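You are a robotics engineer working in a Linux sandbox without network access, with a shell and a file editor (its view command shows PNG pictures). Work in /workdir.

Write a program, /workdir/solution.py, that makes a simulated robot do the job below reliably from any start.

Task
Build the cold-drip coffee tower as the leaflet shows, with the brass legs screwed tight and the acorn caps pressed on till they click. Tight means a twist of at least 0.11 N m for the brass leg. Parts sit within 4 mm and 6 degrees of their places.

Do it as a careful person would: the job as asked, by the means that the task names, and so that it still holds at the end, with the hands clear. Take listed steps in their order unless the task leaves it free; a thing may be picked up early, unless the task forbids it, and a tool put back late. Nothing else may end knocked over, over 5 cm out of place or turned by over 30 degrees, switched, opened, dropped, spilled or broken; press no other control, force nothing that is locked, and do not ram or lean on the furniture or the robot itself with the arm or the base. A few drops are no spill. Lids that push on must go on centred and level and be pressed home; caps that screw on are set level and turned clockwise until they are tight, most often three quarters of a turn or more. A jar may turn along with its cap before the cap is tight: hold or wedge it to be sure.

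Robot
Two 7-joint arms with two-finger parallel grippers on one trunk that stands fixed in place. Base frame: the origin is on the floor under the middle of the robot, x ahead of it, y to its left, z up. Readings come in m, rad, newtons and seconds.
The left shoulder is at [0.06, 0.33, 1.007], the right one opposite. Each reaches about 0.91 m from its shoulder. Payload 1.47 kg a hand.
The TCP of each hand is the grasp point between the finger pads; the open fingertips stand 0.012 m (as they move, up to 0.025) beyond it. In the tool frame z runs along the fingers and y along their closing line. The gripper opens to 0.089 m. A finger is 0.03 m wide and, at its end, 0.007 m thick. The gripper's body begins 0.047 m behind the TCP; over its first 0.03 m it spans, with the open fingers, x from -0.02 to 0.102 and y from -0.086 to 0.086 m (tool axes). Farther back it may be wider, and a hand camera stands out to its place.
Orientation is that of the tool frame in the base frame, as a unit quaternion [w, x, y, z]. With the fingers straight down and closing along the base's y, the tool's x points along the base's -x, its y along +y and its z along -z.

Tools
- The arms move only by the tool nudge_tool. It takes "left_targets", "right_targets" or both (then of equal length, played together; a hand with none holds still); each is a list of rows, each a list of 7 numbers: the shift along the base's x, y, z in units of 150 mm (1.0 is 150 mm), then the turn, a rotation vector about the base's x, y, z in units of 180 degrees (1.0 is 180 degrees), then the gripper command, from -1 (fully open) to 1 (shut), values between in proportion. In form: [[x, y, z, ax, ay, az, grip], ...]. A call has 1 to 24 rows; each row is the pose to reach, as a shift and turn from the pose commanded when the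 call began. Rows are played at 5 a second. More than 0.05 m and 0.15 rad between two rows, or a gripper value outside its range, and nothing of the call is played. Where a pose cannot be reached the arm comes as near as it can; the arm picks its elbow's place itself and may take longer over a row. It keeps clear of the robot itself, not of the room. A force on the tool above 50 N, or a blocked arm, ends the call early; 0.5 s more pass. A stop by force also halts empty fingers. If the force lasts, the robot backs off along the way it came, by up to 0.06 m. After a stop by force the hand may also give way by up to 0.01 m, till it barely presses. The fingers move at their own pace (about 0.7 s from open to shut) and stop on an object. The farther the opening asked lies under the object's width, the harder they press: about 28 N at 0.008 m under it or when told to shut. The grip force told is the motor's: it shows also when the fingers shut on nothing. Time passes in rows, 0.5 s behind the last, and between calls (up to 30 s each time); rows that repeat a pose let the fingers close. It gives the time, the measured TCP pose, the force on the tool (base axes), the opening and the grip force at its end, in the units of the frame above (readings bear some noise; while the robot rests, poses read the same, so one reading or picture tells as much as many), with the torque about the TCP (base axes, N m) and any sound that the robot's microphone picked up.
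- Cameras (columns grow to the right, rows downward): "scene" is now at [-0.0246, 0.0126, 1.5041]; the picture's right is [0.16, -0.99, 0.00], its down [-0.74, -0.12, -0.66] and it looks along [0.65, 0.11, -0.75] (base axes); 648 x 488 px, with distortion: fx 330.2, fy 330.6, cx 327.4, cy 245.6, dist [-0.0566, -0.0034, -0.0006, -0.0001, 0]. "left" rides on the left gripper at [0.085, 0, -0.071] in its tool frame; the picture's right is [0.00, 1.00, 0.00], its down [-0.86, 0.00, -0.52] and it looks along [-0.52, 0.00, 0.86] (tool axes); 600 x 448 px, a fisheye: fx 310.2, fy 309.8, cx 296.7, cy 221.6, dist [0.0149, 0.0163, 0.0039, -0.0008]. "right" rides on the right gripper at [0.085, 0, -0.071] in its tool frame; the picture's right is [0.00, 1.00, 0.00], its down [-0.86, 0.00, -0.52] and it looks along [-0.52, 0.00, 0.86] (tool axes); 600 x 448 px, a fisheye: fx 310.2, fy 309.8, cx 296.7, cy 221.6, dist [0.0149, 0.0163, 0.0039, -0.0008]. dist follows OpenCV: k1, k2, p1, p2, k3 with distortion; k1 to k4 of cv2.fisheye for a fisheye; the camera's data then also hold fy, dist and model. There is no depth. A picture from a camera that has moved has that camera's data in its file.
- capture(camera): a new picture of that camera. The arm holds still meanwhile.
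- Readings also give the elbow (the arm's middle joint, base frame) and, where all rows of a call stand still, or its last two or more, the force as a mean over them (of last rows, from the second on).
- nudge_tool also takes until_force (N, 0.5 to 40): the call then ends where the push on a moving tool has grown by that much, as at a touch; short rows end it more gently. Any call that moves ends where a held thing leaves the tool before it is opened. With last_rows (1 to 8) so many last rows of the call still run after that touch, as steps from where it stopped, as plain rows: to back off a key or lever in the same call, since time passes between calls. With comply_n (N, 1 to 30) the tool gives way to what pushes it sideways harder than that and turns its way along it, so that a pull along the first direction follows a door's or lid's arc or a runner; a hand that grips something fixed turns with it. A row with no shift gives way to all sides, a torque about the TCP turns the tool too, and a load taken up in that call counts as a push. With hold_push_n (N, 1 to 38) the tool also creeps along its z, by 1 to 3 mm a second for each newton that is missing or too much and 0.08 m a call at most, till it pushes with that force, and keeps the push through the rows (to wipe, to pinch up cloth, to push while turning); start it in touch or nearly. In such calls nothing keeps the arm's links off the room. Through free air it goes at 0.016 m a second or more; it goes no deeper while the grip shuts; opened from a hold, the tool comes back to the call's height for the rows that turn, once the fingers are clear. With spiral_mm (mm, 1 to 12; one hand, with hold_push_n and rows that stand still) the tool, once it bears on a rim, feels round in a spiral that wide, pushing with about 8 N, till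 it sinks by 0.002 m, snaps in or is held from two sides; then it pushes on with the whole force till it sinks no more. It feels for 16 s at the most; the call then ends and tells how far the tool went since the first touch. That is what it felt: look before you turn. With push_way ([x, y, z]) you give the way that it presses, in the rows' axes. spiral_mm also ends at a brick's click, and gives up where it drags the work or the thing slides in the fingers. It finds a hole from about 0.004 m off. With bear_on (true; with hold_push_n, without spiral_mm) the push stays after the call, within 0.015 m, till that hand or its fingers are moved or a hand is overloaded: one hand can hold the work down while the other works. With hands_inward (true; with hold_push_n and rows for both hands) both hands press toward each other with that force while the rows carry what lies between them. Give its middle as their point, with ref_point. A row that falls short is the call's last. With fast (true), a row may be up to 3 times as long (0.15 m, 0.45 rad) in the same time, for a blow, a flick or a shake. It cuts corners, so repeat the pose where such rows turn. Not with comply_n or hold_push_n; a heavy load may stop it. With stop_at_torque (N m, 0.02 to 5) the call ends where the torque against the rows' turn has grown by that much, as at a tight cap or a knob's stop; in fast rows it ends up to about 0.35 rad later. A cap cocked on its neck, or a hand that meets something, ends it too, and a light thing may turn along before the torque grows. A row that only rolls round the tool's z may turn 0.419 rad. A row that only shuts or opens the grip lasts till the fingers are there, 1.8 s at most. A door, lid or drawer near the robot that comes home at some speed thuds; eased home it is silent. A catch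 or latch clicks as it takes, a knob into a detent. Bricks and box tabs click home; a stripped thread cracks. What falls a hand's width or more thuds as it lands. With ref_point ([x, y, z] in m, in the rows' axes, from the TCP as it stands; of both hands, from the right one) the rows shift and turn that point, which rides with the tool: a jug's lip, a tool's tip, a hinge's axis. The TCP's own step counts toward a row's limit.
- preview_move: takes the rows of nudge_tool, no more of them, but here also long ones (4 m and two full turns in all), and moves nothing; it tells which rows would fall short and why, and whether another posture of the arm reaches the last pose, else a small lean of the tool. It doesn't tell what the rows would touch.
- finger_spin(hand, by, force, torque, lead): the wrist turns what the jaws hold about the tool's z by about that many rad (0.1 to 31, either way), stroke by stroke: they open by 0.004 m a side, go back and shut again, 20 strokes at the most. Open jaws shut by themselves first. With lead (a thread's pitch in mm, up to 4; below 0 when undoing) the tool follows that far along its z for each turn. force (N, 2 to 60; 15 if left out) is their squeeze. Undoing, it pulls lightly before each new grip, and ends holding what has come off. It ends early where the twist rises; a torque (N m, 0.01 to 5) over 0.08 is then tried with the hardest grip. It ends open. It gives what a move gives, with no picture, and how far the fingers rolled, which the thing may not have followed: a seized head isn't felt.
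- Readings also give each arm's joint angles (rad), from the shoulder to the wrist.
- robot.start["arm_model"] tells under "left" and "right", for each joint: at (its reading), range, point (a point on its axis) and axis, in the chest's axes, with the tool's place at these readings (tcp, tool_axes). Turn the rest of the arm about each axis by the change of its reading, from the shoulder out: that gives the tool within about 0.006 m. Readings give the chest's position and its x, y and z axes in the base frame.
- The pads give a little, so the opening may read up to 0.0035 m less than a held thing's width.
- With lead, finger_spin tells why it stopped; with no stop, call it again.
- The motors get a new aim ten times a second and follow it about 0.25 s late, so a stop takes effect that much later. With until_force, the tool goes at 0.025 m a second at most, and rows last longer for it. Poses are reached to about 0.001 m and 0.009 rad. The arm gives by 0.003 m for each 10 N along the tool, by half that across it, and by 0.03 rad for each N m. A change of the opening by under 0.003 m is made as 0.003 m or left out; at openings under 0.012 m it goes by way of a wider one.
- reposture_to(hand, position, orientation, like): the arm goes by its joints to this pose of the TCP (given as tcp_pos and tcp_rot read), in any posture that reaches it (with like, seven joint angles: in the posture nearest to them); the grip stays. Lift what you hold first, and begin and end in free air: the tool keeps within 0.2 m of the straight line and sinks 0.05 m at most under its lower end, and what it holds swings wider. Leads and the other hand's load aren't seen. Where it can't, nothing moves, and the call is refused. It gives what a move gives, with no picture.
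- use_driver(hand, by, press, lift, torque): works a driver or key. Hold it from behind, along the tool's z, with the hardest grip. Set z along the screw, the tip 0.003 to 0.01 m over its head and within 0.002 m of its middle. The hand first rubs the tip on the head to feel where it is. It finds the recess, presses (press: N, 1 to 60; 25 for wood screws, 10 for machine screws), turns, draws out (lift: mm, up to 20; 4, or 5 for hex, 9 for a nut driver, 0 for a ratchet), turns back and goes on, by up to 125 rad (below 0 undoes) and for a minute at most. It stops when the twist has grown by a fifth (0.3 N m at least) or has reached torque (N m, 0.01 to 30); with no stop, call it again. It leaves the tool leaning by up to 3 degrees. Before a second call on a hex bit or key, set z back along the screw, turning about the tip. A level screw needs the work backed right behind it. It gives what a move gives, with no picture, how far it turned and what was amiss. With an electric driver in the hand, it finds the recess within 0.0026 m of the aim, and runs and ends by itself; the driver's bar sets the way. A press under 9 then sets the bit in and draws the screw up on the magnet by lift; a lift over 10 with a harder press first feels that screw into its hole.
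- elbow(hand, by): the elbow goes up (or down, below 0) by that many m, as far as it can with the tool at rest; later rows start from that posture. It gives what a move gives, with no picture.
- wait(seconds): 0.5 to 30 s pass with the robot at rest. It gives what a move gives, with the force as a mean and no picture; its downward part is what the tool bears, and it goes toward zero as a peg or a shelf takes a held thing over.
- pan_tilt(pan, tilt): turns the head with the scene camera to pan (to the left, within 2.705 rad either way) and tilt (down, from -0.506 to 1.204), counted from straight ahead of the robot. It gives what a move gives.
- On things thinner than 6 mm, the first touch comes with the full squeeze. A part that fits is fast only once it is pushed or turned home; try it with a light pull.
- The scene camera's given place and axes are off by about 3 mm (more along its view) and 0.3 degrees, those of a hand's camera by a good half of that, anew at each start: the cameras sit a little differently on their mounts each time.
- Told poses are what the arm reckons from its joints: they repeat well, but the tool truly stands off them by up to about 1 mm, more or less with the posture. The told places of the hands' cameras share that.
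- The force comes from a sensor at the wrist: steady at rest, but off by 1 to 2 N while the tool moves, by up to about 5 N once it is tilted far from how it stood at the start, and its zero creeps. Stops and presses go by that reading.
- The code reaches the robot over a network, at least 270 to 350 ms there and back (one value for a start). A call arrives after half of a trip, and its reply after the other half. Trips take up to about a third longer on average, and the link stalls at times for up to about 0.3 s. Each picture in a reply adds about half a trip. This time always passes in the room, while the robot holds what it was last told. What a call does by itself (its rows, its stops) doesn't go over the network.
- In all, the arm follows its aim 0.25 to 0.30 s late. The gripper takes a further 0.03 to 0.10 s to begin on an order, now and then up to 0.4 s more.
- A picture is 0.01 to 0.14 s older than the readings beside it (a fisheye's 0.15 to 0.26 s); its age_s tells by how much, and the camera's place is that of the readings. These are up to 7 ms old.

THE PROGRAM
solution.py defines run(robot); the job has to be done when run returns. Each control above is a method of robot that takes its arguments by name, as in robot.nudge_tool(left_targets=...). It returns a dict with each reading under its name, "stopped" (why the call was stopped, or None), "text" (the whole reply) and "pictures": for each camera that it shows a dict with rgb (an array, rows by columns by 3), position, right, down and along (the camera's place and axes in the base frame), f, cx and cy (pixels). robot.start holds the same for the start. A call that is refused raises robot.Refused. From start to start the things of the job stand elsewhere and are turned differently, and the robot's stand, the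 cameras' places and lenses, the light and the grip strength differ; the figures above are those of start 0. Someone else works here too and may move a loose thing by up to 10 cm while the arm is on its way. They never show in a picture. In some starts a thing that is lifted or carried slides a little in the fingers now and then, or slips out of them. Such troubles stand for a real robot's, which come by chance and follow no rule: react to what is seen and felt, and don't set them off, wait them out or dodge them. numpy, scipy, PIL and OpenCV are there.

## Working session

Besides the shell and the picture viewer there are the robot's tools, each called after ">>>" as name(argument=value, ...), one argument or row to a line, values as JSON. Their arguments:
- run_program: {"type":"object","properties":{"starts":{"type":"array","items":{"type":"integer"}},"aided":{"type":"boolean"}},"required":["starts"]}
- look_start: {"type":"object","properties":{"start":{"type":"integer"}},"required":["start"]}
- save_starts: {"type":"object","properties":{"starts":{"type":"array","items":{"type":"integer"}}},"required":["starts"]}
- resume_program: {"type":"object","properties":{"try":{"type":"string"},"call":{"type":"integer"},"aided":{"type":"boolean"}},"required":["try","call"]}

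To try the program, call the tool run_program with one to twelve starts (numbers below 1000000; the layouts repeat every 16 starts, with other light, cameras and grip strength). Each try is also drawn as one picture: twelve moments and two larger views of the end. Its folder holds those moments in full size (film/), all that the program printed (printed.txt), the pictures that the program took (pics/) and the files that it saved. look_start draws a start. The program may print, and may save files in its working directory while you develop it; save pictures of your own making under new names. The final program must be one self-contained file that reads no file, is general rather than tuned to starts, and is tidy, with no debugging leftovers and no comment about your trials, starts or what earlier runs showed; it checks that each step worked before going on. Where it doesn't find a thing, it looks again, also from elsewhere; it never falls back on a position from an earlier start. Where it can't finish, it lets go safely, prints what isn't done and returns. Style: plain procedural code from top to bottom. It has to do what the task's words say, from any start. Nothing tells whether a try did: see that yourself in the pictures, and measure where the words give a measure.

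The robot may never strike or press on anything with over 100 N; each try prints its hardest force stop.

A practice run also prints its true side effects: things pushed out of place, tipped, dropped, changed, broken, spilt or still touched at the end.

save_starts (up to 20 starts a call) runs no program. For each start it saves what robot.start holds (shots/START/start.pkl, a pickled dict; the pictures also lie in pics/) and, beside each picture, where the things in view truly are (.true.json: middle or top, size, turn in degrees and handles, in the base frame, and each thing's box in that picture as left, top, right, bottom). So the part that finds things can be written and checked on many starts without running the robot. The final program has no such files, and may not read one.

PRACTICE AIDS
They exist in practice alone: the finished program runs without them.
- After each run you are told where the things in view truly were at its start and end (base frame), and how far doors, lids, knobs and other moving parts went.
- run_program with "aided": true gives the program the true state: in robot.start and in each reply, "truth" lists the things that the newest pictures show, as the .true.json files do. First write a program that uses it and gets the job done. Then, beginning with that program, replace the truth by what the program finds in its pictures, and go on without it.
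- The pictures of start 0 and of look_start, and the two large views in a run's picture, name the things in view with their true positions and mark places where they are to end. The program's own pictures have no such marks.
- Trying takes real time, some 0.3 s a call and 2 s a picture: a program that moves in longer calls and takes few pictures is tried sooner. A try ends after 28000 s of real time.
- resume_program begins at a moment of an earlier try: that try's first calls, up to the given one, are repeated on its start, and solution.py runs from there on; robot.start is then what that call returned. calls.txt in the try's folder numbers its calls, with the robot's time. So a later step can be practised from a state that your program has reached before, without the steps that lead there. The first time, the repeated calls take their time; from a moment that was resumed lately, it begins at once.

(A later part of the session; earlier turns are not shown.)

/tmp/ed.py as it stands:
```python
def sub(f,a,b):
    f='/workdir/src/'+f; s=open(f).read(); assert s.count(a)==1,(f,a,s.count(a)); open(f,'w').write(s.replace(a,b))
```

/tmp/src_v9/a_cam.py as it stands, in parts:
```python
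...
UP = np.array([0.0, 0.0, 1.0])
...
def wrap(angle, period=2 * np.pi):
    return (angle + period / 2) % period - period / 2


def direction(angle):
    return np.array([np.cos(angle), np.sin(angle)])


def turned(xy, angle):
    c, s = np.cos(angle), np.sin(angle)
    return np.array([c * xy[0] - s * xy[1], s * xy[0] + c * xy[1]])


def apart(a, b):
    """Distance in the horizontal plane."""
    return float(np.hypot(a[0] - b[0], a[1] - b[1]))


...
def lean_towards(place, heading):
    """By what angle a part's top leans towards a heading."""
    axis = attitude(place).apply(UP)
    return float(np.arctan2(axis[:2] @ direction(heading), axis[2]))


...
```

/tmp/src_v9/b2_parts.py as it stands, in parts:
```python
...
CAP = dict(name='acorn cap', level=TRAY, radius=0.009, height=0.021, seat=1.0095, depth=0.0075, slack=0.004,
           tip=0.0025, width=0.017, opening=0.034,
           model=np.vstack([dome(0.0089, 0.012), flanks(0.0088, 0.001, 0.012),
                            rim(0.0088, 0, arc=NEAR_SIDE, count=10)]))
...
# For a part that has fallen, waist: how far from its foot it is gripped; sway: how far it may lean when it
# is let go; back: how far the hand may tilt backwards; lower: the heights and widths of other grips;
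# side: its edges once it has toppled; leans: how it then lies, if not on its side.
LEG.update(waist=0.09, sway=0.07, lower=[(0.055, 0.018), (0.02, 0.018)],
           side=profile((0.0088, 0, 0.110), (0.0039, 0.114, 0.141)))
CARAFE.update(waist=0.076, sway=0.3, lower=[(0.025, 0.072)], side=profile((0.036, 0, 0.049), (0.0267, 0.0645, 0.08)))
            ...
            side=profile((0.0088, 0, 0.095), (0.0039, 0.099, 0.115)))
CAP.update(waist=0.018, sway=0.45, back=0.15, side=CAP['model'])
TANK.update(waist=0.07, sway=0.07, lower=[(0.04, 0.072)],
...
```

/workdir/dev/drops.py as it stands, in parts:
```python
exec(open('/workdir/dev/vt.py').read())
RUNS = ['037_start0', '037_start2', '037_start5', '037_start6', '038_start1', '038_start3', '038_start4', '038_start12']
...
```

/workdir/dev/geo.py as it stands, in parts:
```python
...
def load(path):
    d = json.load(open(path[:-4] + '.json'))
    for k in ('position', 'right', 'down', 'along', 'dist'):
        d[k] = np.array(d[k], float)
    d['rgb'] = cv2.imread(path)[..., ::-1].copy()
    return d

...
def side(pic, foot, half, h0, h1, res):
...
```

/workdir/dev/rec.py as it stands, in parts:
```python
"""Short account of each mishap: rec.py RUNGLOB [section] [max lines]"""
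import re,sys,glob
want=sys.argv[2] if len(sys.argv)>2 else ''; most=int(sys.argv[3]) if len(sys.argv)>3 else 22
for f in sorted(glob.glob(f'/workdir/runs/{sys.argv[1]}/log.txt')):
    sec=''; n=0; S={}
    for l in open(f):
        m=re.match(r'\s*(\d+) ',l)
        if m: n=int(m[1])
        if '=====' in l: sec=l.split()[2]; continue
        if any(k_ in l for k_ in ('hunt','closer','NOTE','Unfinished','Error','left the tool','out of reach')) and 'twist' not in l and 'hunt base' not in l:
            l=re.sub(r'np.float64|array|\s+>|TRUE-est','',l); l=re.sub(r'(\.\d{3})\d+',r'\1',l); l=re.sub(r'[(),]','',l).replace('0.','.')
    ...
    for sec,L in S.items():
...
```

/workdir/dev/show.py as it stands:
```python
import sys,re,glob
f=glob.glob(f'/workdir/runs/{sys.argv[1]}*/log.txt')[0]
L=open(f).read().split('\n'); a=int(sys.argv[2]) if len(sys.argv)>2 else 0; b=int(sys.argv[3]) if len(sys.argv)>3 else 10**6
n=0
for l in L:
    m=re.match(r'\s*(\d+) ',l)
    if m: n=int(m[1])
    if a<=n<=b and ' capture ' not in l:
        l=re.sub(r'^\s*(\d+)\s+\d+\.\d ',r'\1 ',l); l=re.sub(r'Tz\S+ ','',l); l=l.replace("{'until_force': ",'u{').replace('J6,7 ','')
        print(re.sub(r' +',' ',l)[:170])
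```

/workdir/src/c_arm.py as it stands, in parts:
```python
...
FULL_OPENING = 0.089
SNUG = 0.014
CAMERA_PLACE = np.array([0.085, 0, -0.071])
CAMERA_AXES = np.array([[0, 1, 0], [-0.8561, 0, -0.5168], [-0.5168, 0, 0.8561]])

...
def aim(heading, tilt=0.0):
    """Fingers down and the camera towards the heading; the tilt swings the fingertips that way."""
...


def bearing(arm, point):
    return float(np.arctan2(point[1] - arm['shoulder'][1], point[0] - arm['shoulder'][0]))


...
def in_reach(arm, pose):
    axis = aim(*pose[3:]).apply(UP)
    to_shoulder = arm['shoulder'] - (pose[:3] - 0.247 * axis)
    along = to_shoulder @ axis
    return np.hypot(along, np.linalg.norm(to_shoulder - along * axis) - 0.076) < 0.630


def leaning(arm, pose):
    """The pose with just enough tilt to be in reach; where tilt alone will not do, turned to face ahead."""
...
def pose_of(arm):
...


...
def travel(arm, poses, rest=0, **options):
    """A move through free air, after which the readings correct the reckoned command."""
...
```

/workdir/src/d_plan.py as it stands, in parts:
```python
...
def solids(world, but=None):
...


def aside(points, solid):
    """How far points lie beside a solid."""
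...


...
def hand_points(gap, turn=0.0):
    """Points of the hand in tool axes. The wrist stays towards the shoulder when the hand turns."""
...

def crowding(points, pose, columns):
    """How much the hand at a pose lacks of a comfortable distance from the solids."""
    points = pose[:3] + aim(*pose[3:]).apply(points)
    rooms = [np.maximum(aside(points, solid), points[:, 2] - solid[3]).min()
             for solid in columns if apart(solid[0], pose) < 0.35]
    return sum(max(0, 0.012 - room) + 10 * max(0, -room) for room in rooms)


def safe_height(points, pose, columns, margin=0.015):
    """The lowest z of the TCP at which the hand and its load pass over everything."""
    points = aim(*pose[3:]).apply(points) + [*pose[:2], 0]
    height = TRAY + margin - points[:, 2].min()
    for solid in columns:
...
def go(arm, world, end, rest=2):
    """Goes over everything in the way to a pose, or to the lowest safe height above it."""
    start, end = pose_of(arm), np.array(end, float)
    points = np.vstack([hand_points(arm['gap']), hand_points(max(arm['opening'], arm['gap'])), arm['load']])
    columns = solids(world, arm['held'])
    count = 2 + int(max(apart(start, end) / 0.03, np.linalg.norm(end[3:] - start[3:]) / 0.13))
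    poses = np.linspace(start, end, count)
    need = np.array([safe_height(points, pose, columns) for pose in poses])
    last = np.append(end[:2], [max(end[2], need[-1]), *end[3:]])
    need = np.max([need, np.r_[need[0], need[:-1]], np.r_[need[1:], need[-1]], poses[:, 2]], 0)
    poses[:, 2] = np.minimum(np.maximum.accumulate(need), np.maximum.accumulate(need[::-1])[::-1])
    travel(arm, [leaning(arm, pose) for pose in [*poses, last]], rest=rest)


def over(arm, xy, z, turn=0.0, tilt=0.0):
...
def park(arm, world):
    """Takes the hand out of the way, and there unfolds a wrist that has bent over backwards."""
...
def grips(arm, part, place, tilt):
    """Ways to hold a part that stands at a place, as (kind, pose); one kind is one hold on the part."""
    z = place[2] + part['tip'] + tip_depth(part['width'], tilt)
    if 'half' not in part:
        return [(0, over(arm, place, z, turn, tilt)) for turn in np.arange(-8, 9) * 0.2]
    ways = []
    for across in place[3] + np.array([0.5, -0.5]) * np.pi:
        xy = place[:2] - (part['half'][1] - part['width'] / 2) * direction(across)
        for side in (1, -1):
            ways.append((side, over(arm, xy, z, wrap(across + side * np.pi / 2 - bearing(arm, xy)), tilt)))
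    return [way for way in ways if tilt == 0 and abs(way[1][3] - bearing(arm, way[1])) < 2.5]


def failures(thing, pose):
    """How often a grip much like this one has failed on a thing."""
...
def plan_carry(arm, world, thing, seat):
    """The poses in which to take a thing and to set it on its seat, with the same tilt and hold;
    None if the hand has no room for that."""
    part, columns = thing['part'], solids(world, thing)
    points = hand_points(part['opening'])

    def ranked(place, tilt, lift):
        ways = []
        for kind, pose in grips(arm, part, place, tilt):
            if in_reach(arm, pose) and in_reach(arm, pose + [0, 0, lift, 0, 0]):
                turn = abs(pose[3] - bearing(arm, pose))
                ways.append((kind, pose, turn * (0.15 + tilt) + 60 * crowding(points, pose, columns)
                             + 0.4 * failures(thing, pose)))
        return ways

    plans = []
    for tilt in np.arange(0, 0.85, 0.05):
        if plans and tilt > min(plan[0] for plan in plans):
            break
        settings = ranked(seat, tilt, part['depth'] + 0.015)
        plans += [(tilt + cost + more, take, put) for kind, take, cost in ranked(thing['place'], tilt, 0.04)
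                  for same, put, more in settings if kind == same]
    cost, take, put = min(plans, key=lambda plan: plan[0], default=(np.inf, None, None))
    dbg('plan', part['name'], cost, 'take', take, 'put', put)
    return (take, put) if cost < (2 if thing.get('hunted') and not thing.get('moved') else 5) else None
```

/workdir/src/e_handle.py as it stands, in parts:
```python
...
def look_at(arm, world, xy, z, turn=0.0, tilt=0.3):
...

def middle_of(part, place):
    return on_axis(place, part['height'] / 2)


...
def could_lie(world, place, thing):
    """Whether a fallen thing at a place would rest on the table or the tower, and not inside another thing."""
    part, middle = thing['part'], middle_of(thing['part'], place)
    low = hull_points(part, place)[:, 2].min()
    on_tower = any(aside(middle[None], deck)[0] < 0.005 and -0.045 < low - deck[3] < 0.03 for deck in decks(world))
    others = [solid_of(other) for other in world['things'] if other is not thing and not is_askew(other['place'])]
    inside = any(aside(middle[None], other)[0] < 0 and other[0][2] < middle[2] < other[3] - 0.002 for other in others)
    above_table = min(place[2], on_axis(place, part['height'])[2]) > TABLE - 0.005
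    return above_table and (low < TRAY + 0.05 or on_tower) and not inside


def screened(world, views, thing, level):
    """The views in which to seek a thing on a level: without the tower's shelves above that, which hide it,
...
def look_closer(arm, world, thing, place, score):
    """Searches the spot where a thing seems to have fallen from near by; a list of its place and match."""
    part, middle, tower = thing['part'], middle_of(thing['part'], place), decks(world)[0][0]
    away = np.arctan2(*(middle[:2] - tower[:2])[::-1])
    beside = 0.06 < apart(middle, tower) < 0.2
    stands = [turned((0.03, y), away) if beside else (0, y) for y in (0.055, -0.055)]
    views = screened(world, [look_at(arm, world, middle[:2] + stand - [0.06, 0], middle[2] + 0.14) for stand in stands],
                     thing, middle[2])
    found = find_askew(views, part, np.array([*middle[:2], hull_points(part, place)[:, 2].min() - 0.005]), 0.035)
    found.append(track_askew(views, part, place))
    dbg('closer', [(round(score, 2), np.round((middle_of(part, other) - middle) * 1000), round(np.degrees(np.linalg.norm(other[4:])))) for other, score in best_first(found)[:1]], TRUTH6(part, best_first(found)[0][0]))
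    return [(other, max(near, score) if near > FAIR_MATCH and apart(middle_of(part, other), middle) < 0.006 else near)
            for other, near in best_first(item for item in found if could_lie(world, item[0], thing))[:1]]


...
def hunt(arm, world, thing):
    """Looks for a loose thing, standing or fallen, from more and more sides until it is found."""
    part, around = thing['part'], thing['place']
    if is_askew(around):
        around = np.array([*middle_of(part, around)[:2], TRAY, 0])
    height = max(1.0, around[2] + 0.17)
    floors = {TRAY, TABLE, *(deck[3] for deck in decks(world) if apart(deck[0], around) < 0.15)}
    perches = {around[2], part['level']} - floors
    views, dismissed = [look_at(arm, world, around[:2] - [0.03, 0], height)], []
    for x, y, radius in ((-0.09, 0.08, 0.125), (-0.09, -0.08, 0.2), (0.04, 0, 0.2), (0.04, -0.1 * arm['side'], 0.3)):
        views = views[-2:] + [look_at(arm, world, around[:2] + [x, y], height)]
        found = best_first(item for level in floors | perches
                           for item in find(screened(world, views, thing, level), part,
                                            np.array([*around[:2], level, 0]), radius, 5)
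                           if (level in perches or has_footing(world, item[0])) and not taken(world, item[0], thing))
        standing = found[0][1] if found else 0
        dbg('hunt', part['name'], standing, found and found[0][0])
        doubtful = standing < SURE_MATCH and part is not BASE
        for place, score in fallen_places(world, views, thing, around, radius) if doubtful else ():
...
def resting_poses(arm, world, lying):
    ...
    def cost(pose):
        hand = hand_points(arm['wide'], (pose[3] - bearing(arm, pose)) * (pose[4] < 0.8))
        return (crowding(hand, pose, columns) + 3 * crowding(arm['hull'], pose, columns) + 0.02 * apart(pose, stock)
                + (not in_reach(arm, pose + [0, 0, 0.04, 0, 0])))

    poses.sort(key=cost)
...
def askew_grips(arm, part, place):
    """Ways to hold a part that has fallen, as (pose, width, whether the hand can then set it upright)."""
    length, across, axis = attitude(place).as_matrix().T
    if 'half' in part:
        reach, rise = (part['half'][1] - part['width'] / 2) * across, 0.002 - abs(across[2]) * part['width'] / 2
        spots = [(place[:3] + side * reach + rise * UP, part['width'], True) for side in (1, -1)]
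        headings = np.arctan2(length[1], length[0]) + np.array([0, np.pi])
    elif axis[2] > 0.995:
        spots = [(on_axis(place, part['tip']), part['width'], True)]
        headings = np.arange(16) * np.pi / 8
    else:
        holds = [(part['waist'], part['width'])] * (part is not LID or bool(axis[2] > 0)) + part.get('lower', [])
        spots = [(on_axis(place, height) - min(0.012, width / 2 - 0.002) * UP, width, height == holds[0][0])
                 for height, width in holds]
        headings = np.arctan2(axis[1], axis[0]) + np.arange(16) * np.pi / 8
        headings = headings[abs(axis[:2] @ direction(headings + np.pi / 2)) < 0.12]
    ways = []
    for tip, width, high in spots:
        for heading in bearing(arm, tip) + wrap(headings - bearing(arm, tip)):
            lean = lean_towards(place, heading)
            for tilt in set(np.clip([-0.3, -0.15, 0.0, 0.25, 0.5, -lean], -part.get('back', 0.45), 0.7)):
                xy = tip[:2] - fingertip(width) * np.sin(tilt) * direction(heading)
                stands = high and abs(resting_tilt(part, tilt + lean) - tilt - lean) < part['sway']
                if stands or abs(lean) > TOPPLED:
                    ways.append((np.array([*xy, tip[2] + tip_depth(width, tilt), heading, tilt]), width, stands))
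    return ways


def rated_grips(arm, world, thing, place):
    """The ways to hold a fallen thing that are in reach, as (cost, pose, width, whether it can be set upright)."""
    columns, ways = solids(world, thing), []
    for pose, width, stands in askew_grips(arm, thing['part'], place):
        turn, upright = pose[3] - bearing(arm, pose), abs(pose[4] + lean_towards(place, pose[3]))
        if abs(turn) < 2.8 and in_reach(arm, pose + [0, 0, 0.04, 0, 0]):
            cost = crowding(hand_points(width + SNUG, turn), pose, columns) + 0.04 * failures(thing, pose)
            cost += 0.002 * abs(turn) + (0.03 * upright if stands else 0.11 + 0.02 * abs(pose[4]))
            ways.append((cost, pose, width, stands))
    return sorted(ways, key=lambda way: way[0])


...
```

```bash
cd /workdir; python3 dev/rec.py 044_start109 '.' 90 | cut -c1-200; grep -n "thud\|stopped\|force" runs/044_start109/log.txt | grep -v until_force | cut -c1-250 | head -20
```

```text
## 044_start109 cap3
473 NOTE dropped acorn cap [.727 .159 1.000]
478 hunt acorn cap .266 [.752 .064 .755 . ]
478 hunt askew .439 [.729 .08 .813]
482 closer [.53 [-1. -23. 17.] 89]
482 hunt askew .384 [.643 .197 .814]
484 hunt acorn cap .620 [.685 .002 .761 . ]
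484 hunt askew .729 [.685 .024 .820]
488 closer [.63 [ -1. -14. -33.] 30]
488 NOTE arms .050 .059
488 NOTE askew [.051 [.683 .008 .815 1.258 .25] .017 np.True_ .06 [.684 .011 .814 -1.884 -.15] .017 np.True_]
502 hunt acorn cap .425 [.770 .007 .761 . ]
502 hunt askew .690 [.686 .012 .782 ]
506 closer [.67 [-1. -3. -7.] 88]
506 NOTE arms .175 .115
506 NOTE askew [.176 [.686 .011 .796 1.565 .25] .017 np.False_ .177 [.686 .013 .795 -1.576 -.15] .017 np.False_]
520 hunt acorn cap .410 [.688 .003 .761 . ]
520 hunt askew .679 [.686 .011 .781]
524 closer [.75 [-1. -3. 2.] 95]
524 NOTE arms .119 .157
524 NOTE askew [.12 [.675 .008 .803 3.165 -.15] .017 np.True_ .163 [.663 .008 .805 .024 .7] .017 np.False_]
532 hunt acorn cap .389 [.769 .007 .761 . ]
532 hunt askew .639 [.606 .011 .791]
536 closer [.69 [-. -1. -4.] 95]
536 NOTE arms .169 .167
536 NOTE askew [.169 [.606 .019 .805 -1.55 .0] .017 np.False_ .17 [.606 .012 .808 1.592 .25] .017 np.False_]
548 hunt acorn cap .419 [.690 .004 .761 . ]
548 hunt askew .613 [ .558 -.029 .782]
552 closer [.87 [ . -8. -12.] 3]
552 NOTE arms .029 .028
552 NOTE askew [.03 [.558 -.027 .81 1.615 .0] .017 np.True_ .031 [.558 -.027 .81 -1.526 .0] .017 np.True_]
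567 hunt acorn cap .401 [.526 .010 .761 . ]
567 hunt askew .648 [.525 .012 .783]
571 closer [.6 [ 2. -2. -9.] 91]
571 NOTE arms .096 .096
571 NOTE askew [.097 [.504 .012 .797 -.062 .7] .017 np.True_ .118 [.516 .011 .795 3.08 -.15] .017 np.True_]
585 hunt acorn cap .403 [.610 .005 .761 . ]
585 hunt askew .699 [ .559 -.040 .756]
589 closer [.87 [-. 3. 14.] 1]
589 NOTE arms .217 .219
589 NOTE askew [.217 [.558 -.029 .778 1.713 .0] .017 np.True_ .223 [.56 -.041 .782 1.713 .5] .017 np.False_]
599 hunt acorn cap .429 [.525 .010 .761 . ]
599 hunt askew .651 [.527 .011 .781]
603 closer [.66 [ 1. -. -.] 91]
603 NOTE arms .195 .192
603 NOTE askew [.195 [.529 .015 .802 -1.568 -.15] .017 np.False_ .197 [.529 .007 .804 1.573 .5] .017 np.False_]
611 hunt acorn cap .413 [.558 .080 .755 . ]
611 hunt askew .648 [ .509 -.029 .780]
615 closer [.84 [ 2. -8. -9.] 2]
615 NOTE arms .037 .040
615 NOTE askew [.038 [.509 -.02 .809 -1.476 .25] .017 np.True_ .041 [.509 -.027 .806 1.665 .0] .017 np.True_]
626 hunt acorn cap .380 [.612 .009 .761 . ]
626 hunt askew .659 [.525 .008 .781]
630 closer [.66 [-. . 2.] 89]
630 NOTE arms .094 .094
630 NOTE askew [.094 [.501 .009 .806 .01 .7] .017 np.True_ .106 [.514 .009 .804 3.152 -.15] .017 np.True_]
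644 hunt acorn cap .362 [.609 .003 .761 . ]
644 hunt askew .698 [ .558 -.039 .758]
648 closer [.89 [ . 2. 12.] 2]
648 NOTE arms .143 .145
648 NOTE askew [.143 [.559 -.037 .782 1.576 .25] .017 np.True_ .22 [.559 -.042 .783 1.576 .5] .017 np.False_]
650 Unfinished: the acorn cap could not be fitted
## 044_start109 cap2
667 Unfinished: the right arm cannot reach [.7 .28 .95]
667 NOTE aside [ .544 -.089 .790 .960 .15 ] False
670 NOTE down [ .044 .620 -.4 ]
## 044_start109 cap1
690 NOTE dropped acorn cap [.712 .207 .981]
695 hunt acorn cap .604 [.707 .276 .755 . ]
695 hunt askew .715 [.705 .270 .777]
695 Unfinished: the right arm cannot reach [.64 .33 .99]
## 044_start109 set_lid
745 NOTE dropped lid [.727 .209 1.004]
750 hunt lid .484 [.713 .197 .755 . ]
750 hunt askew .616 [.714 .196 .767] -1.5 .9 3.3 tilt 0 est 8
754 closer [.62 [ . 1. -2.] 7] -1.7 -.4 4.9 tilt 0 est 7
754 NOTE arms 1 .024
756 NOTE askew [.025 [.718 .204 .799 1.037 -.3] .017 np.True_ .035 [.717 .203 .799 -2.105 .25] .017 np.True_]
762 hunt lid .724 [.713 .196 .755 . ]
762 hunt askew .735 [.713 .196 .768] -.4 .4 2.4 tilt 0 est 3
762 hunt askew .386 [.697 .093 .825] 15.4 103.4 -54.8 tilt 0 est 124
762 hunt askew .358 [.628 .185 .823] 84.2 11.4 -52.5 tilt 0 est 21
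762 NOTE arms .031 1
768 Unfinished: the seat of the lid cannot be seen
23: 473 1312.8 r 727.5 159.3 1000.2 F[0.0, 0.1, -0.2] Tz-0.01 gap24.8 J6,7 [0.9, -0.4]   ['heard: thud']
335: 690 1932.5 r 712.3 207.3 981.1 F[-1.4, -0.3, 29.3] Tz-0.03 gap24.8 J6,7 [0.7, -0.3]   ['heard: thud']
412: 745 2054.0 r 727.0 209.6 1004.3 F[-0.4, 0.1, -0.6] Tz-0.03 gap24.8 J6,7 [0.6, -0.4]   ['heard: thud']
418: 749 2061.3 r 636.9 289.5 1000.0 F[-0.3, 0.1, -0.2] Tz-0.02 gap39.6 J6,7 [0.7, -0.4]   ['heard: pop, thud']
422: 751 2073.7 r 678.3 253.0 989.1 F[1.0, 0.2, 6.0] Tz0.03 gap39.6 J6,7 [0.6, -0.4]   ['heard: thud, thud']
```

View /workdir/runs/044_start109/film.png

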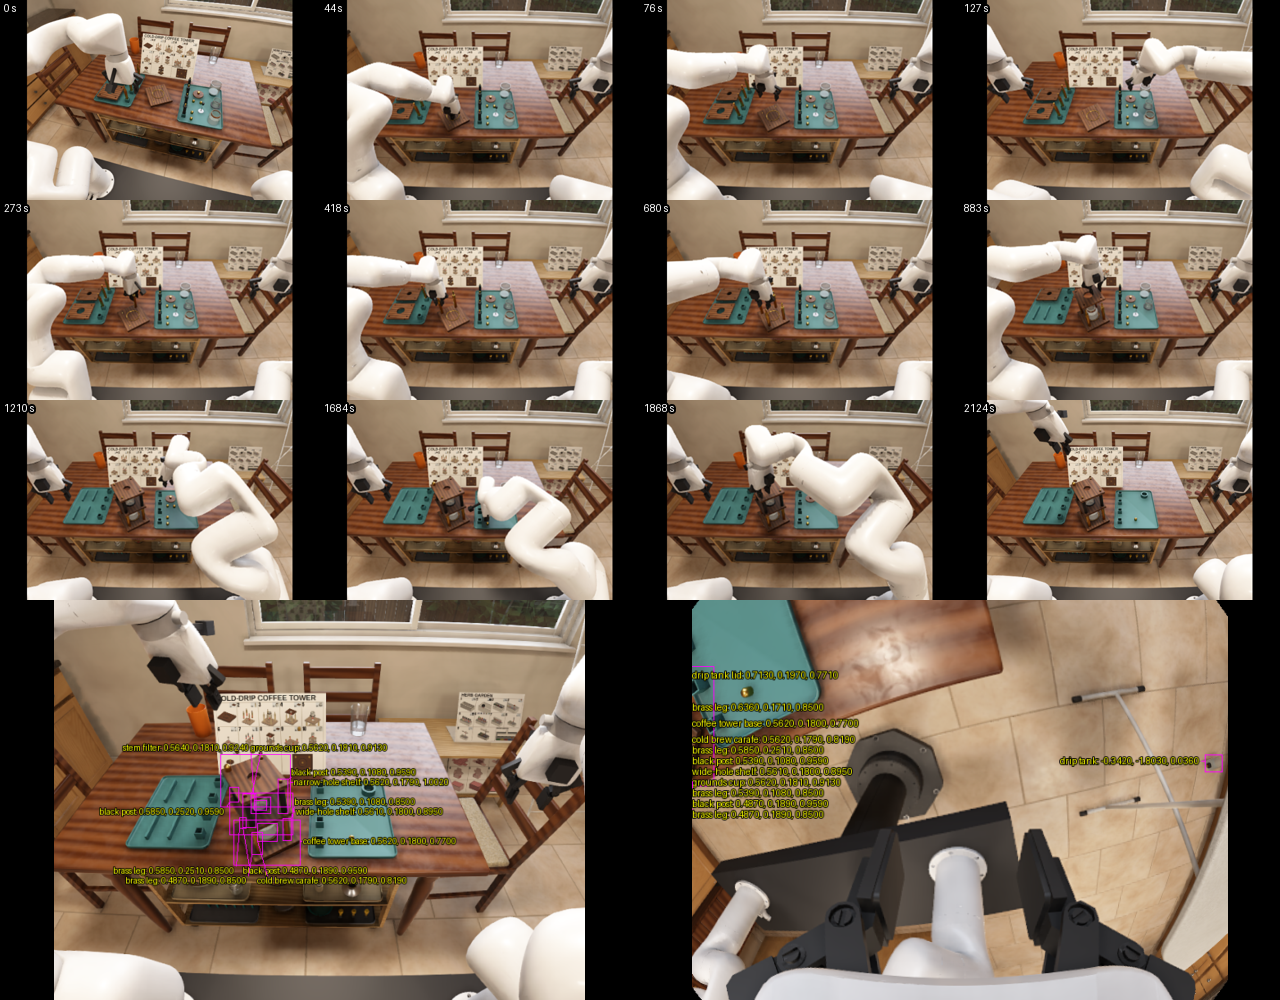

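```bash
cd /workdir && python3 - <<'E'
import sys; sys.path.insert(0,'dev')
exec(open('dev/vt.py').read())
run='044_start109'
import glob
M=pickle.load(open(f'runs/{run}/meta.pkl','rb'))
F=[f for f in sorted(glob.glob(f'runs/{run}/pics/*.png'), key=lambda f: int(os.path.basename(f).split('_')[0]))]
print(len(M),len(F),F[:5])
F=F[-len(M):]
sel=[i for i,m in enumerate(M) if m['n'] in (476,478,480,482,484,486,693,695,750)]
ims=[]
for i in sel:
    im=cv2.imread(F[i]); cv2.putText(im,str(M[i]['n']),(10,30),0,1,(0,255,255),2); ims.append(im)
while len(ims)%3: ims.append(0*ims[0])
cv2.imwrite('v/a.png',np.vstack([np.hstack(ims[i:i+3]) for i in range(0,len(ims),3)]))
arm={'shoulder':np.array([0.06,-0.33,1.007]),'name':'r'}
for z in (0.9,1.0,1.1):
    print(z,[(d,round(leaning(arm,np.array([0.06+d,-0.33,z,0,0.]))[4],2)) for d in (0.66,0.7,0.74,0.78,0.82,0.85)])
E
```

```text
102 103 ['runs/044_start109/pics/501_right.png', 'runs/044_start109/pics/503_right.png', 'runs/044_start109/pics/505_right.png', 'runs/044_start109/pics/507_right.png', 'runs/044_start109/pics/511_right.png']
0.9 [(0.66, np.float64(0.0)), (0.7, np.float64(0.04)), (0.74, np.float64(0.2)), (0.78, np.float64(0.36)), (0.82, np.float64(0.56)), (0.85, np.float64(0.74))]
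1.0 [(0.66, np.float64(0.02)), (0.7, np.float64(0.16)), (0.74, np.float64(0.3)), (0.78, np.float64(0.46)), (0.82, np.float64(0.64)), (0.85, np.float64(0.8))]
1.1 [(0.66, np.float64(0.18)), (0.7, np.float64(0.32)), (0.74, np.float64(0.46)), (0.78, np.float64(0.62)), (0.82, np.float64(0.8)), (0.85, np.float64(0.96))]
```

View /workdir/v/a.png

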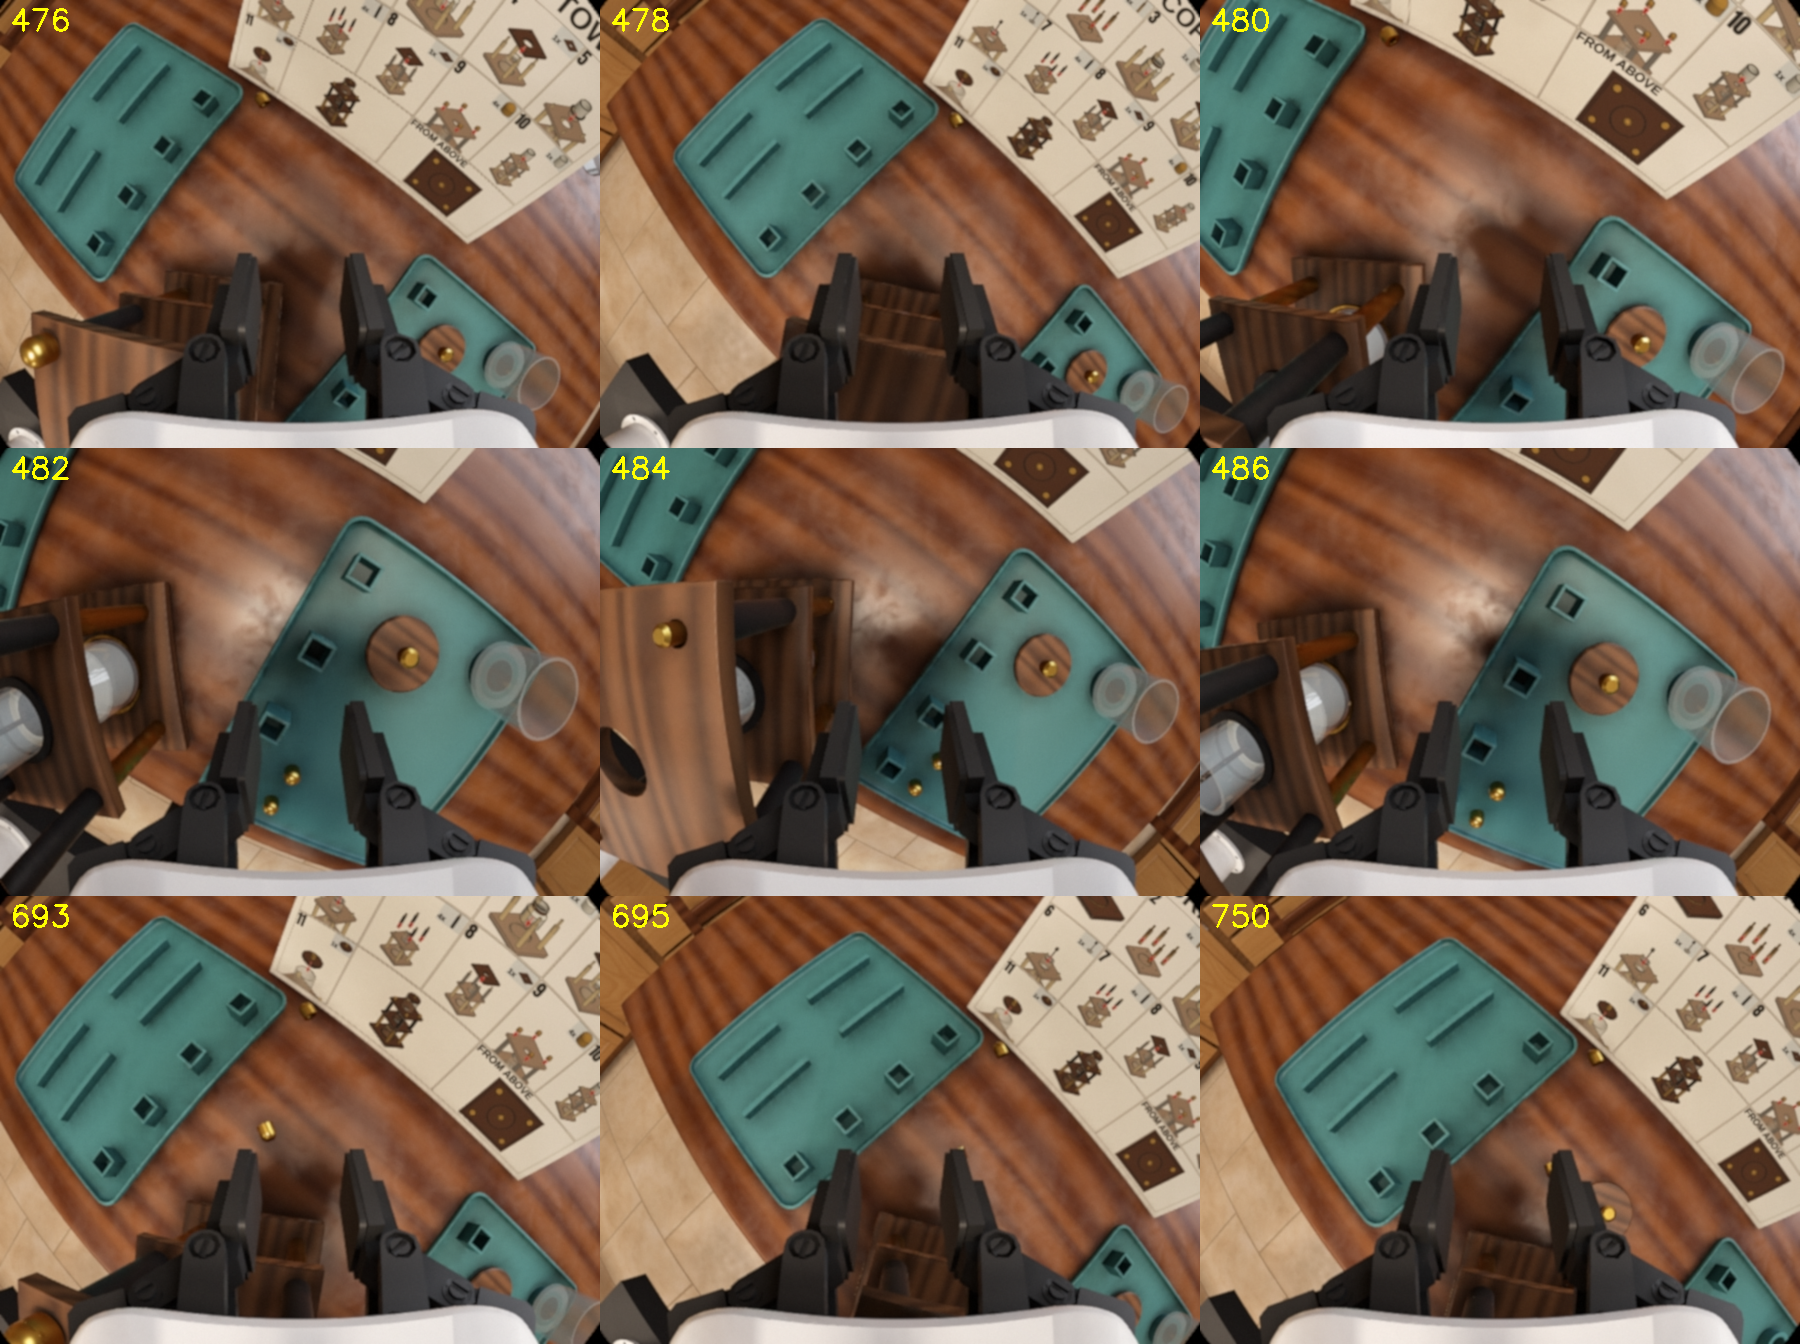

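```bash
cd /workdir && python3 dev/show.py 044_start109 745 768 | cut -c1-200
```

```text
745 r 727.0 209.6 1004.3 F[-0.4, 0.1, -0.6] gap24.8 [0.6, -0.4] ['heard: thud']
 > NOTE dropped lid [0.727 0.2096 1.0043]
 > SLIPPED
746 r 727.1 209.6 1004.5 F[-0.2, 0.2, -0.6] gap39.6 [0.6, -0.3] 
747 r 697.1 209.2 1000.0 F[0.3, -0.1, 0.5] gap39.6 [0.8, -0.3] 
749 r 636.9 289.5 1000.0 F[-0.3, 0.1, -0.2] gap39.6 [0.7, -0.4] ['heard: pop, thud']
 > hunt lid 0.4847 [0.7139 0.1973 0.755 0. ]
 > hunt askew 0.6165 [0.7145 0.1961 0.7677] TRUE-est -1.5 0.9 3.3 tilt 0 est 8
751 r 678.3 253.0 989.1 F[1.0, 0.2, 6.0] gap39.6 [0.6, -0.4] ['heard: thud, thud']
753 r 690.1 145.7 1044.1 F[-0.2, 0.0, -0.5] gap39.6 [1.0, -0.3] 
 > closer [(0.62, array([ 0., 1., -2.]), 7)] TRUE-est -1.7 -0.4 4.9 tilt 0 est 7
 > NOTE arms 1 0.02451
755 r 545.1 -136.5 1071.4 F[-0.3, 0.3, -0.7] gap39.6 [1.1, -0.0] 
756 r 400.0 -420.2 1099.8 F[-0.4, 0.2, -0.4] gap39.6 [1.5, -0.3] 
 > NOTE askew [(0.025, [0.718, 0.204, 0.799, 1.037, -0.3], 0.017, np.True_), (0.035, [0.717, 0.203, 0.799, -2.105, 0.25], 0.017, np.True_)]
757 l 716.7 204.2 838.9 F[-0.2, -0.9, -0.2] gap30.7 [1.4, 1.1] 
 > sighted lid [ 0.4 1.2 -0.2 0. 36.4 -10.9] 0.2111 TRUE-est -2.1 -0.9 1.3 tilt 0 est 8
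759 l 684.0 197.3 1050.9 F[-0.2, -0.5, 0.3] gap30.7 [1.0, 0.0] 
761 l 624.8 277.7 1062.3 F[-0.2, -0.4, 0.2] gap30.7 [1.0, 0.0] 
 > hunt lid 0.7248 [0.713 0.1969 0.755 0. ]
 > hunt askew 0.7357 [0.7134 0.1966 0.7686] TRUE-est -0.4 0.4 2.4 tilt 0 est 3
 > hunt askew 0.3862 [0.6976 0.0936 0.8258] TRUE-est 15.4 103.4 -54.8 tilt 0 est 124
 > hunt askew 0.3584 [0.6288 0.1856 0.8235] TRUE-est 84.2 11.4 -52.5 tilt 0 est 21
 > NOTE arms 0.03122 1
 > plan lid 1.594 take [ 0.713 0.1969 0.7996 -1.8011 0.35 ] put [ 0.5626 0.1801 1.1206 -0.2899 0.35 ]
763 l 499.9 199.1 1184.0 F[-0.2, -0.5, 0.0] gap40.0 [1.3, -0.1] 
 > tower drip tank [-93.7 -26.6 0. 0. ] 0.2176 
765 l 505.9 148.4 1213.5 F[-0.1, -0.4, 0.3] gap40.0 [1.3, 0.1] 
 > tower drip tank [ 1.5 93.3 0. 0. ] 0.1898 
767 l 532.6 237.9 1243.8 F[-0.2, -0.6, 0.3] gap40.0 [1.4, -0.1] 
 > tower drip tank [22.9 24.3 0. 0. ] 0.1642 
 > Unfinished: the seat of the lid cannot be seen
```

```bash
cd /workdir && python3 - <<'E'
import sys; sys.path.insert(0,'dev')
exec(open('dev/vt.py').read())
rows=[]
for f in glob.glob('runs/041*/meta.pkl')+glob.glob('runs/04[34]*/meta.pkl'):
    for m in pickle.load(open(f,'rb')):
        c=m['cam']
        if c=='scene': continue
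        r=m['read']; p=np.array(r[c+'_tcp_pos']); R=Rotation.from_quat(np.roll(r[c+'_tcp_rot'],-1)); e=np.array(r[c+'_elbow'])
        sh=np.array([0.06,0.33*(1 if c=='left' else -1),1.007]); w=p-0.247*R.apply(UP)
        D=np.linalg.norm(w-sh); mid=(w+sh)/2; b=np.arctan2(*(w-sh)[1::-1])
        o=turned(e-w,-b)
        rows.append([D,w[2],e[2]-mid[2],o[0],o[1]*(1 if c=='left' else -1),e[2]-w[2]])
rows=np.array(rows)
for lo in np.arange(0.4,0.74,0.04):
    s=rows[(rows[:,0]>lo)&(rows[:,0]<=lo+0.04)]
    if len(s): print(round(lo,2),len(s),'above mid',np.percentile(s[:,2],[2,50,98]).round(3),'back',np.percentile(s[:,3],[2,50,98]).round(2),'outward',np.percentile(s[:,4],[2,50,98]).round(2),'e-w z',np.percentile(s[:,5],[2,50,98]).round(2))
s=rows[rows[:,1]<1.09]
print(len(s)); print(s[np.argsort(s[:,0])][::max(1,len(s)//25)].round(2))
E
```

```text
0.4 106 above mid [0.133 0.199 0.259] back [-0.41 -0.38 -0.3 ] outward [-0.16 -0.01  0.11] e-w z [0.02 0.12 0.24]
0.44 192 above mid [0.14  0.213 0.25 ] back [-0.41 -0.39 -0.3 ] outward [-0.21 -0.    0.09] e-w z [0.04 0.14 0.24]
0.48 284 above mid [0.16  0.207 0.24 ] back [-0.42 -0.39 -0.33] outward [-0.19 -0.    0.05] e-w z [0.06 0.13 0.23]
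0.52 296 above mid [0.119 0.189 0.223] back [-0.42 -0.4  -0.34] outward [-0.16  0.    0.09] e-w z [-0.02  0.11  0.2 ]
0.56 308 above mid [0.095 0.165 0.205] back [-0.43 -0.41 -0.37] outward [-0.16  0.01  0.08] e-w z [-0.04  0.07  0.17]
0.6 278 above mid [0.068 0.139 0.178] back [-0.43 -0.42 -0.39] outward [-0.14  0.01  0.09] e-w z [-0.09  0.04  0.16]
0.64 310 above mid [0.037 0.101 0.142] back [-0.43 -0.42 -0.39] outward [-0.12  0.01  0.09] e-w z [-0.14 -0.01  0.12]
0.68 273 above mid [0.009 0.055 0.106] back [-0.43 -0.42 -0.38] outward [-0.08  0.    0.06] e-w z [-0.17 -0.07  0.09]
363
[[ 0.32  1.01  0.27 -0.24 -0.09  0.27]
 [ 0.41  1.05  0.25 -0.3   0.05  0.23]
 [ 0.44  1.08  0.21 -0.35 -0.15  0.17]
 [ 0.46  1.05  0.22 -0.32  0.09  0.2 ]
 [ 0.48  1.    0.14 -0.3  -0.19  0.15]
 [ 0.49  1.08  0.16 -0.36 -0.19  0.12]
 [ 0.5   1.05  0.22 -0.33  0.04  0.2 ]
 [ 0.51  1.03  0.24 -0.35  0.01  0.23]
 [ 0.52  1.04  0.23 -0.35  0.06  0.21]
 [ 0.52  1.08  0.22 -0.37  0.02  0.19]
 [ 0.53  1.09  0.22 -0.38  0.05  0.17]
 [ 0.53  1.08  0.22 -0.37 -0.01  0.18]
 [ 0.54  1.04  0.2  -0.35 -0.08  0.19]
 [ 0.55  1.09  0.21 -0.38  0.04  0.17]
 [ 0.56  1.09  0.2  -0.39  0.03  0.16]
 [ 0.57  1.07  0.2  -0.38  0.02  0.17]
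 [ 0.58  1.04  0.19 -0.37 -0.04  0.17]
 [ 0.59  1.08  0.17 -0.39 -0.09  0.13]
 [ 0.6   1.09  0.18 -0.39  0.01  0.14]
 [ 0.61  1.08  0.17 -0.4  -0.05  0.13]
 [ 0.62  1.05  0.11 -0.39 -0.13  0.09]
 [ 0.64  1.08  0.1  -0.4  -0.12  0.06]
 [ 0.65  1.09  0.13 -0.41  0.07  0.09]
 [ 0.66  1.04  0.07 -0.4  -0.12  0.06]
 [ 0.68  1.05  0.11 -0.41 -0.04  0.08]
 [ 0.69  1.08  0.07 -0.41 -0.06  0.03]]
```

```bash
cd /workdir && cat > /tmp/e3.py <<'E'
exec(open('/tmp/ed.py').read())
sub('d_plan.py', '''def crowding(points, pose, columns):
    """How much the hand at a pose lacks of a comfortable distance from the solids."""
    points = pose[:3] + aim(*pose[3:]).apply(points)
    rooms = [np.maximum(aside(points, solid), points[:, 2] - solid[3]).min()
             for solid in columns if apart(solid[0], pose) < 0.35]
    return sum(max(0, 0.012 - room) + 10 * max(0, -room) for room in rooms)


def safe_height(points, pose, columns, margin=0.015):
    """The lowest z of the TCP at which the hand and its load pass over everything."""
    points = aim(*pose[3:]).apply(points) + [*pose[:2], 0]
''', '''def posed(points, pose):
    return pose[:3] + aim(*pose[3:]).apply(points)


def arm_points(arm, hand, pose):
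    """Where the points of the hand are at a pose, and the forearm's underside, which is the steeper
    the more the arm is bent."""
    wrist = posed(-WRIST * UP, pose)
    rise = (arm['shoulder'][2] - wrist[2]) / 2 + min(0.2, 0.9 * (0.76 - np.linalg.norm(wrist - arm['shoulder'])))
    forearm = [[*turned((-back, y), bearing(arm, wrist)), rise * back / 0.42 - 0.04]
               for back in np.arange(0.1, 0.33, 0.025) for y in (-0.04, 0, 0.04)]
    return np.vstack([posed(hand, pose), wrist + forearm])


def crowding(points, columns):
    """How much the points lack of a comfortable distance from the solids."""
    middle = points.mean(0)
    rooms = [np.maximum(aside(points, solid), points[:, 2] - solid[3]).min()
             for solid in columns if apart(solid[0], middle) < 0.4]
    return sum(max(0, 0.012 - room) + 10 * max(0, -room) for room in rooms)


def safe_height(arm, hand, pose, columns, margin=0.015):
    """The lowest z of the TCP at which the arm and its load pass over everything."""
    points = arm_points(arm, hand, pose) - pose[2] * UP
''')
sub('d_plan.py', '''    """Goes over everything in the way to a pose, or to the lowest safe height above it."""
    start, end = pose_of(arm), np.array(end, float)
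    points = np.vstack([hand_points(arm['gap']), hand_points(max(arm['opening'], arm['gap'])), arm['load']])
''', '''    """Goes over everything in the way to a pose, or to the lowest safe height above it.
    Higher up the hand may have to lean more, so the heights are reckoned in several rounds."""
    start, end = pose_of(arm), np.array(end, float)
    hand = np.vstack([hand_points(arm['gap']), hand_points(max(arm['opening'], arm['gap'])), arm['load']])
''')
sub('d_plan.py', '''    poses = np.linspace(start, end, count)
    need = np.array([safe_height(points, pose, columns) for pose in poses])
    last = np.append(end[:2], [max(end[2], need[-1]), *end[3:]])
    need = np.max([need, np.r_[need[0], need[:-1]], np.r_[need[1:], need[-1]], poses[:, 2]], 0)
    poses[:, 2] = np.minimum(np.maximum.accumulate(need), np.maximum.accumulate(need[::-1])[::-1])
    travel(arm, [leaning(arm, pose) for pose in [*poses, last]], rest=rest)
''', '''    poses = np.linspace(start, end, count)
    for _ in range(3):
        need = np.array([safe_height(arm, hand, leaning(arm, pose), columns) for pose in poses])
        need = np.max([need, np.r_[need[0], need[:-1]], np.r_[need[1:], need[-1]], poses[:, 2]], 0)
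        poses[:, 2] = np.minimum(np.maximum.accumulate(need), np.maximum.accumulate(need[::-1])[::-1])
        end[2] = max(end[2], safe_height(arm, hand, leaning(arm, end), columns))
    travel(arm, [leaning(arm, pose) for pose in [*poses, end]], rest=rest)
''')
sub('d_plan.py', '''    points = hand_points(part['opening'])
''', '''    hand = hand_points(part['opening'])
''')
sub('d_plan.py', '''                ways.append((kind, pose, turn * (0.15 + tilt) + 60 * crowding(points, pose, columns)
                             + 0.4 * failures(thing, pose)))
''', '''                ways.append((kind, pose, turn * (0.15 + tilt) + 60 * crowding(arm_points(arm, hand, pose), columns)
                             + 0.4 * failures(thing, pose)))
''')
sub('c_arm.py', "SNUG = 0.014\n", "SNUG = 0.014\nWRIST = 0.247\n")
sub('c_arm.py', "(pose[:3] - 0.247 * axis)", "(pose[:3] - WRIST * axis)")
sub('e_handle.py', '''        return (crowding(hand, pose, columns) + 3 * crowding(arm['hull'], pose, columns) + 0.02 * apart(pose, stock)
                + (not in_reach(arm, pose + [0, 0, 0.04, 0, 0])))
''', '''        return (crowding(arm_points(arm, hand, pose), columns) + 3 * crowding(posed(arm['hull'], pose), columns)
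                + 0.02 * apart(pose, stock) + (not in_reach(arm, pose + [0, 0, 0.04, 0, 0])))
''')
sub('e_handle.py', '''            cost = crowding(hand_points(width + SNUG, turn), pose, columns) + 0.04 * failures(thing, pose)
            cost += 0.002 * abs(turn) + (0.03 * upright if stands else 0.11 + 0.02 * abs(pose[4]))
''', '''            cost = crowding(arm_points(arm, hand_points(width + SNUG, turn), pose), columns)
            cost += 0.04 * failures(thing, pose) + 0.002 * abs(turn)
            cost += 0.03 * upright if stands else 0.11 + 0.02 * abs(pose[4])
''')
sub('e_handle.py', '''def middle_of(part, place):''', '''def look_from(arm, world, xy, z):
    """A view from over a spot, by the other hand if the spot is too far for this one."""
    other = arm['other']
    if apart(xy, arm['shoulder']) < max(0.75, apart(xy, other['shoulder'])):
        return look_at(arm, world, xy, z)
    park(arm, world)
    view = look_at(other, world, xy, z)
    park(other, world)
    return view


def middle_of(part, place):''')
sub('e_handle.py', '''    views = screened(world, [look_at(arm, world, middle[:2] + stand - [0.06, 0], middle[2] + 0.14) for stand in stands],
                     thing, middle[2])
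''', '''    views = [look_from(arm, world, middle[:2] + stand - [0.06, 0], middle[2] + 0.14) for stand in stands]
    views = screened(world, views, thing, middle[2])
''')
sub('e_handle.py', "[look_at(arm, world, around[:2] - [0.03, 0], height)]", "[look_from(arm, world, around[:2] - [0.03, 0], height)]")
sub('e_handle.py', "[look_at(arm, world, around[:2] + [x, y], height)]", "[look_from(arm, world, around[:2] + [x, y], height)]")
sub('e_handle.py', '''    """Whether a fallen thing at a place would rest on the table or the tower, and not inside another thing."""
''', '''    """Whether a fallen thing at a place would rest on the table or the tower, and not in a socket or a part."""
''')
sub('e_handle.py', '''    inside = any(aside(middle[None], other)[0] < 0 and other[0][2] < middle[2] < other[3] - 0.002 for other in others)
''', '''    inside = any(aside(middle[None], other)[0] < 0 and other[0][2] < middle[2] < other[3] + (
        0.004 if other[2] else -0.002) for other in others + [solid for solid in world['fixtures'] if solid[2]])
''')
sub('e_handle.py', '''        headings = headings[abs(axis[:2] @ direction(headings + np.pi / 2)) < 0.12]
    ways = []
    for tip, width, high in spots:
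        for heading in bearing(arm, tip) + wrap(headings - bearing(arm, tip)):
            lean = lean_towards(place, heading)
''', '''    ways = []
    for tip, width, high in spots:
        for heading in bearing(arm, tip) + wrap(headings - bearing(arm, tip)):
            lean, skew = lean_towards(place, heading), abs(axis[:2] @ direction(heading + np.pi / 2))
            if 'half' not in part and skew > (0.12 if high else part.get('skew', 0.12)):
                continue
''')
sub('b2_parts.py', "CAP.update(waist=0.018, sway=0.45, back=0.15, side=CAP['model'])", "CAP.update(waist=0.018, sway=0.45, back=0.15, lower=[(0.0105, 0.019)], skew=0.75, side=CAP['model'])")
sub('b2_parts.py', """# is let go; back: how far the hand may tilt backwards; lower: the heights and widths of other grips;
# side: its edges once it has toppled; leans: how it then lies, if not on its side.
""", """# is let go; back: how far the hand may tilt backwards; lower: the heights and widths of other grips;
# skew: how far those may be off square; side: its edges once it has toppled; leans: how it then lies,
# if not on its side.
""")
E
python3 /tmp/e3.py && python3 dev/final.py && sed -n '/^def askew_grips/,/^def rated_grips/p' src/e_handle.py; grep -n "crowding\|safe_height" src/*.py dev/*.py /tmp/t10.py | cut -c1-150
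```

```text
1731 lines
def askew_grips(arm, part, place):
    """Ways to hold a part that has fallen, as (pose, width, whether the hand can then set it upright)."""
    length, across, axis = attitude(place).as_matrix().T
    if 'half' in part:
        reach, rise = (part['half'][1] - part['width'] / 2) * across, 0.002 - abs(across[2]) * part['width'] / 2
        spots = [(place[:3] + side * reach + rise * UP, part['width'], True) for side in (1, -1)]
        headings = np.arctan2(length[1], length[0]) + np.array([0, np.pi])
    elif axis[2] > 0.995:
        spots = [(on_axis(place, part['tip']), part['width'], True)]
        headings = np.arange(16) * np.pi / 8
    else:
        holds = [(part['waist'], part['width'])] * (part is not LID or bool(axis[2] > 0)) + part.get('lower', [])
        spots = [(on_axis(place, height) - min(0.012, width / 2 - 0.002) * UP, width, height == holds[0][0])
                 for height, width in holds]
        headings = np.arctan2(axis[1], axis[0]) + np.arange(16) * np.pi / 8
    ways = []
    for tip, width, high in spots:
        for heading in bearing(arm, tip) + wrap(headings - bearing(arm, tip)):
            lean, skew = lean_towards(place, heading), abs(axis[:2] @ direction(heading + np.pi / 2))
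            if 'half' not in part and skew > (0.12 if high else part.get('skew', 0.12)):
                continue
            for tilt in set(np.clip([-0.3, -0.15, 0.0, 0.25, 0.5, -lean], -part.get('back', 0.45), 0.7)):
                xy = tip[:2] - fingertip(width) * np.sin(tilt) * direction(heading)
                stands = high and abs(resting_tilt(part, tilt + lean) - tilt - lean) < part['sway']
                if stands or abs(lean) > TOPPLED:
                    ways.append((np.array([*xy, tip[2] + tip_depth(width, tilt), heading, tilt]), width, stands))
    return ways


def rated_grips(arm, world, thing, place):
src/d_plan.py:71:def crowding(points, columns):
src/d_plan.py:79:def safe_height(arm, hand, pose, columns, margin=0.015):
src/d_plan.py:99:        need = np.array([safe_height(arm, hand, leaning(arm, pose), columns) for pose in poses])
src/d_plan.py:102:        end[2] = max(end[2], safe_height(arm, hand, leaning(arm, end), columns))
src/d_plan.py:166:                ways.append((kind, pose, turn * (0.15 + tilt) + 60 * crowding(arm_points(arm, hand, pose), columns)
src/e_handle.py:394:        return (crowding(arm_points(arm, hand, pose), columns) + 3 * crowding(posed(arm['hull'], pose), columns)
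src/e_handle.py:466:            cost = crowding(arm_points(arm, hand_points(width + SNUG, turn), pose), columns)
```

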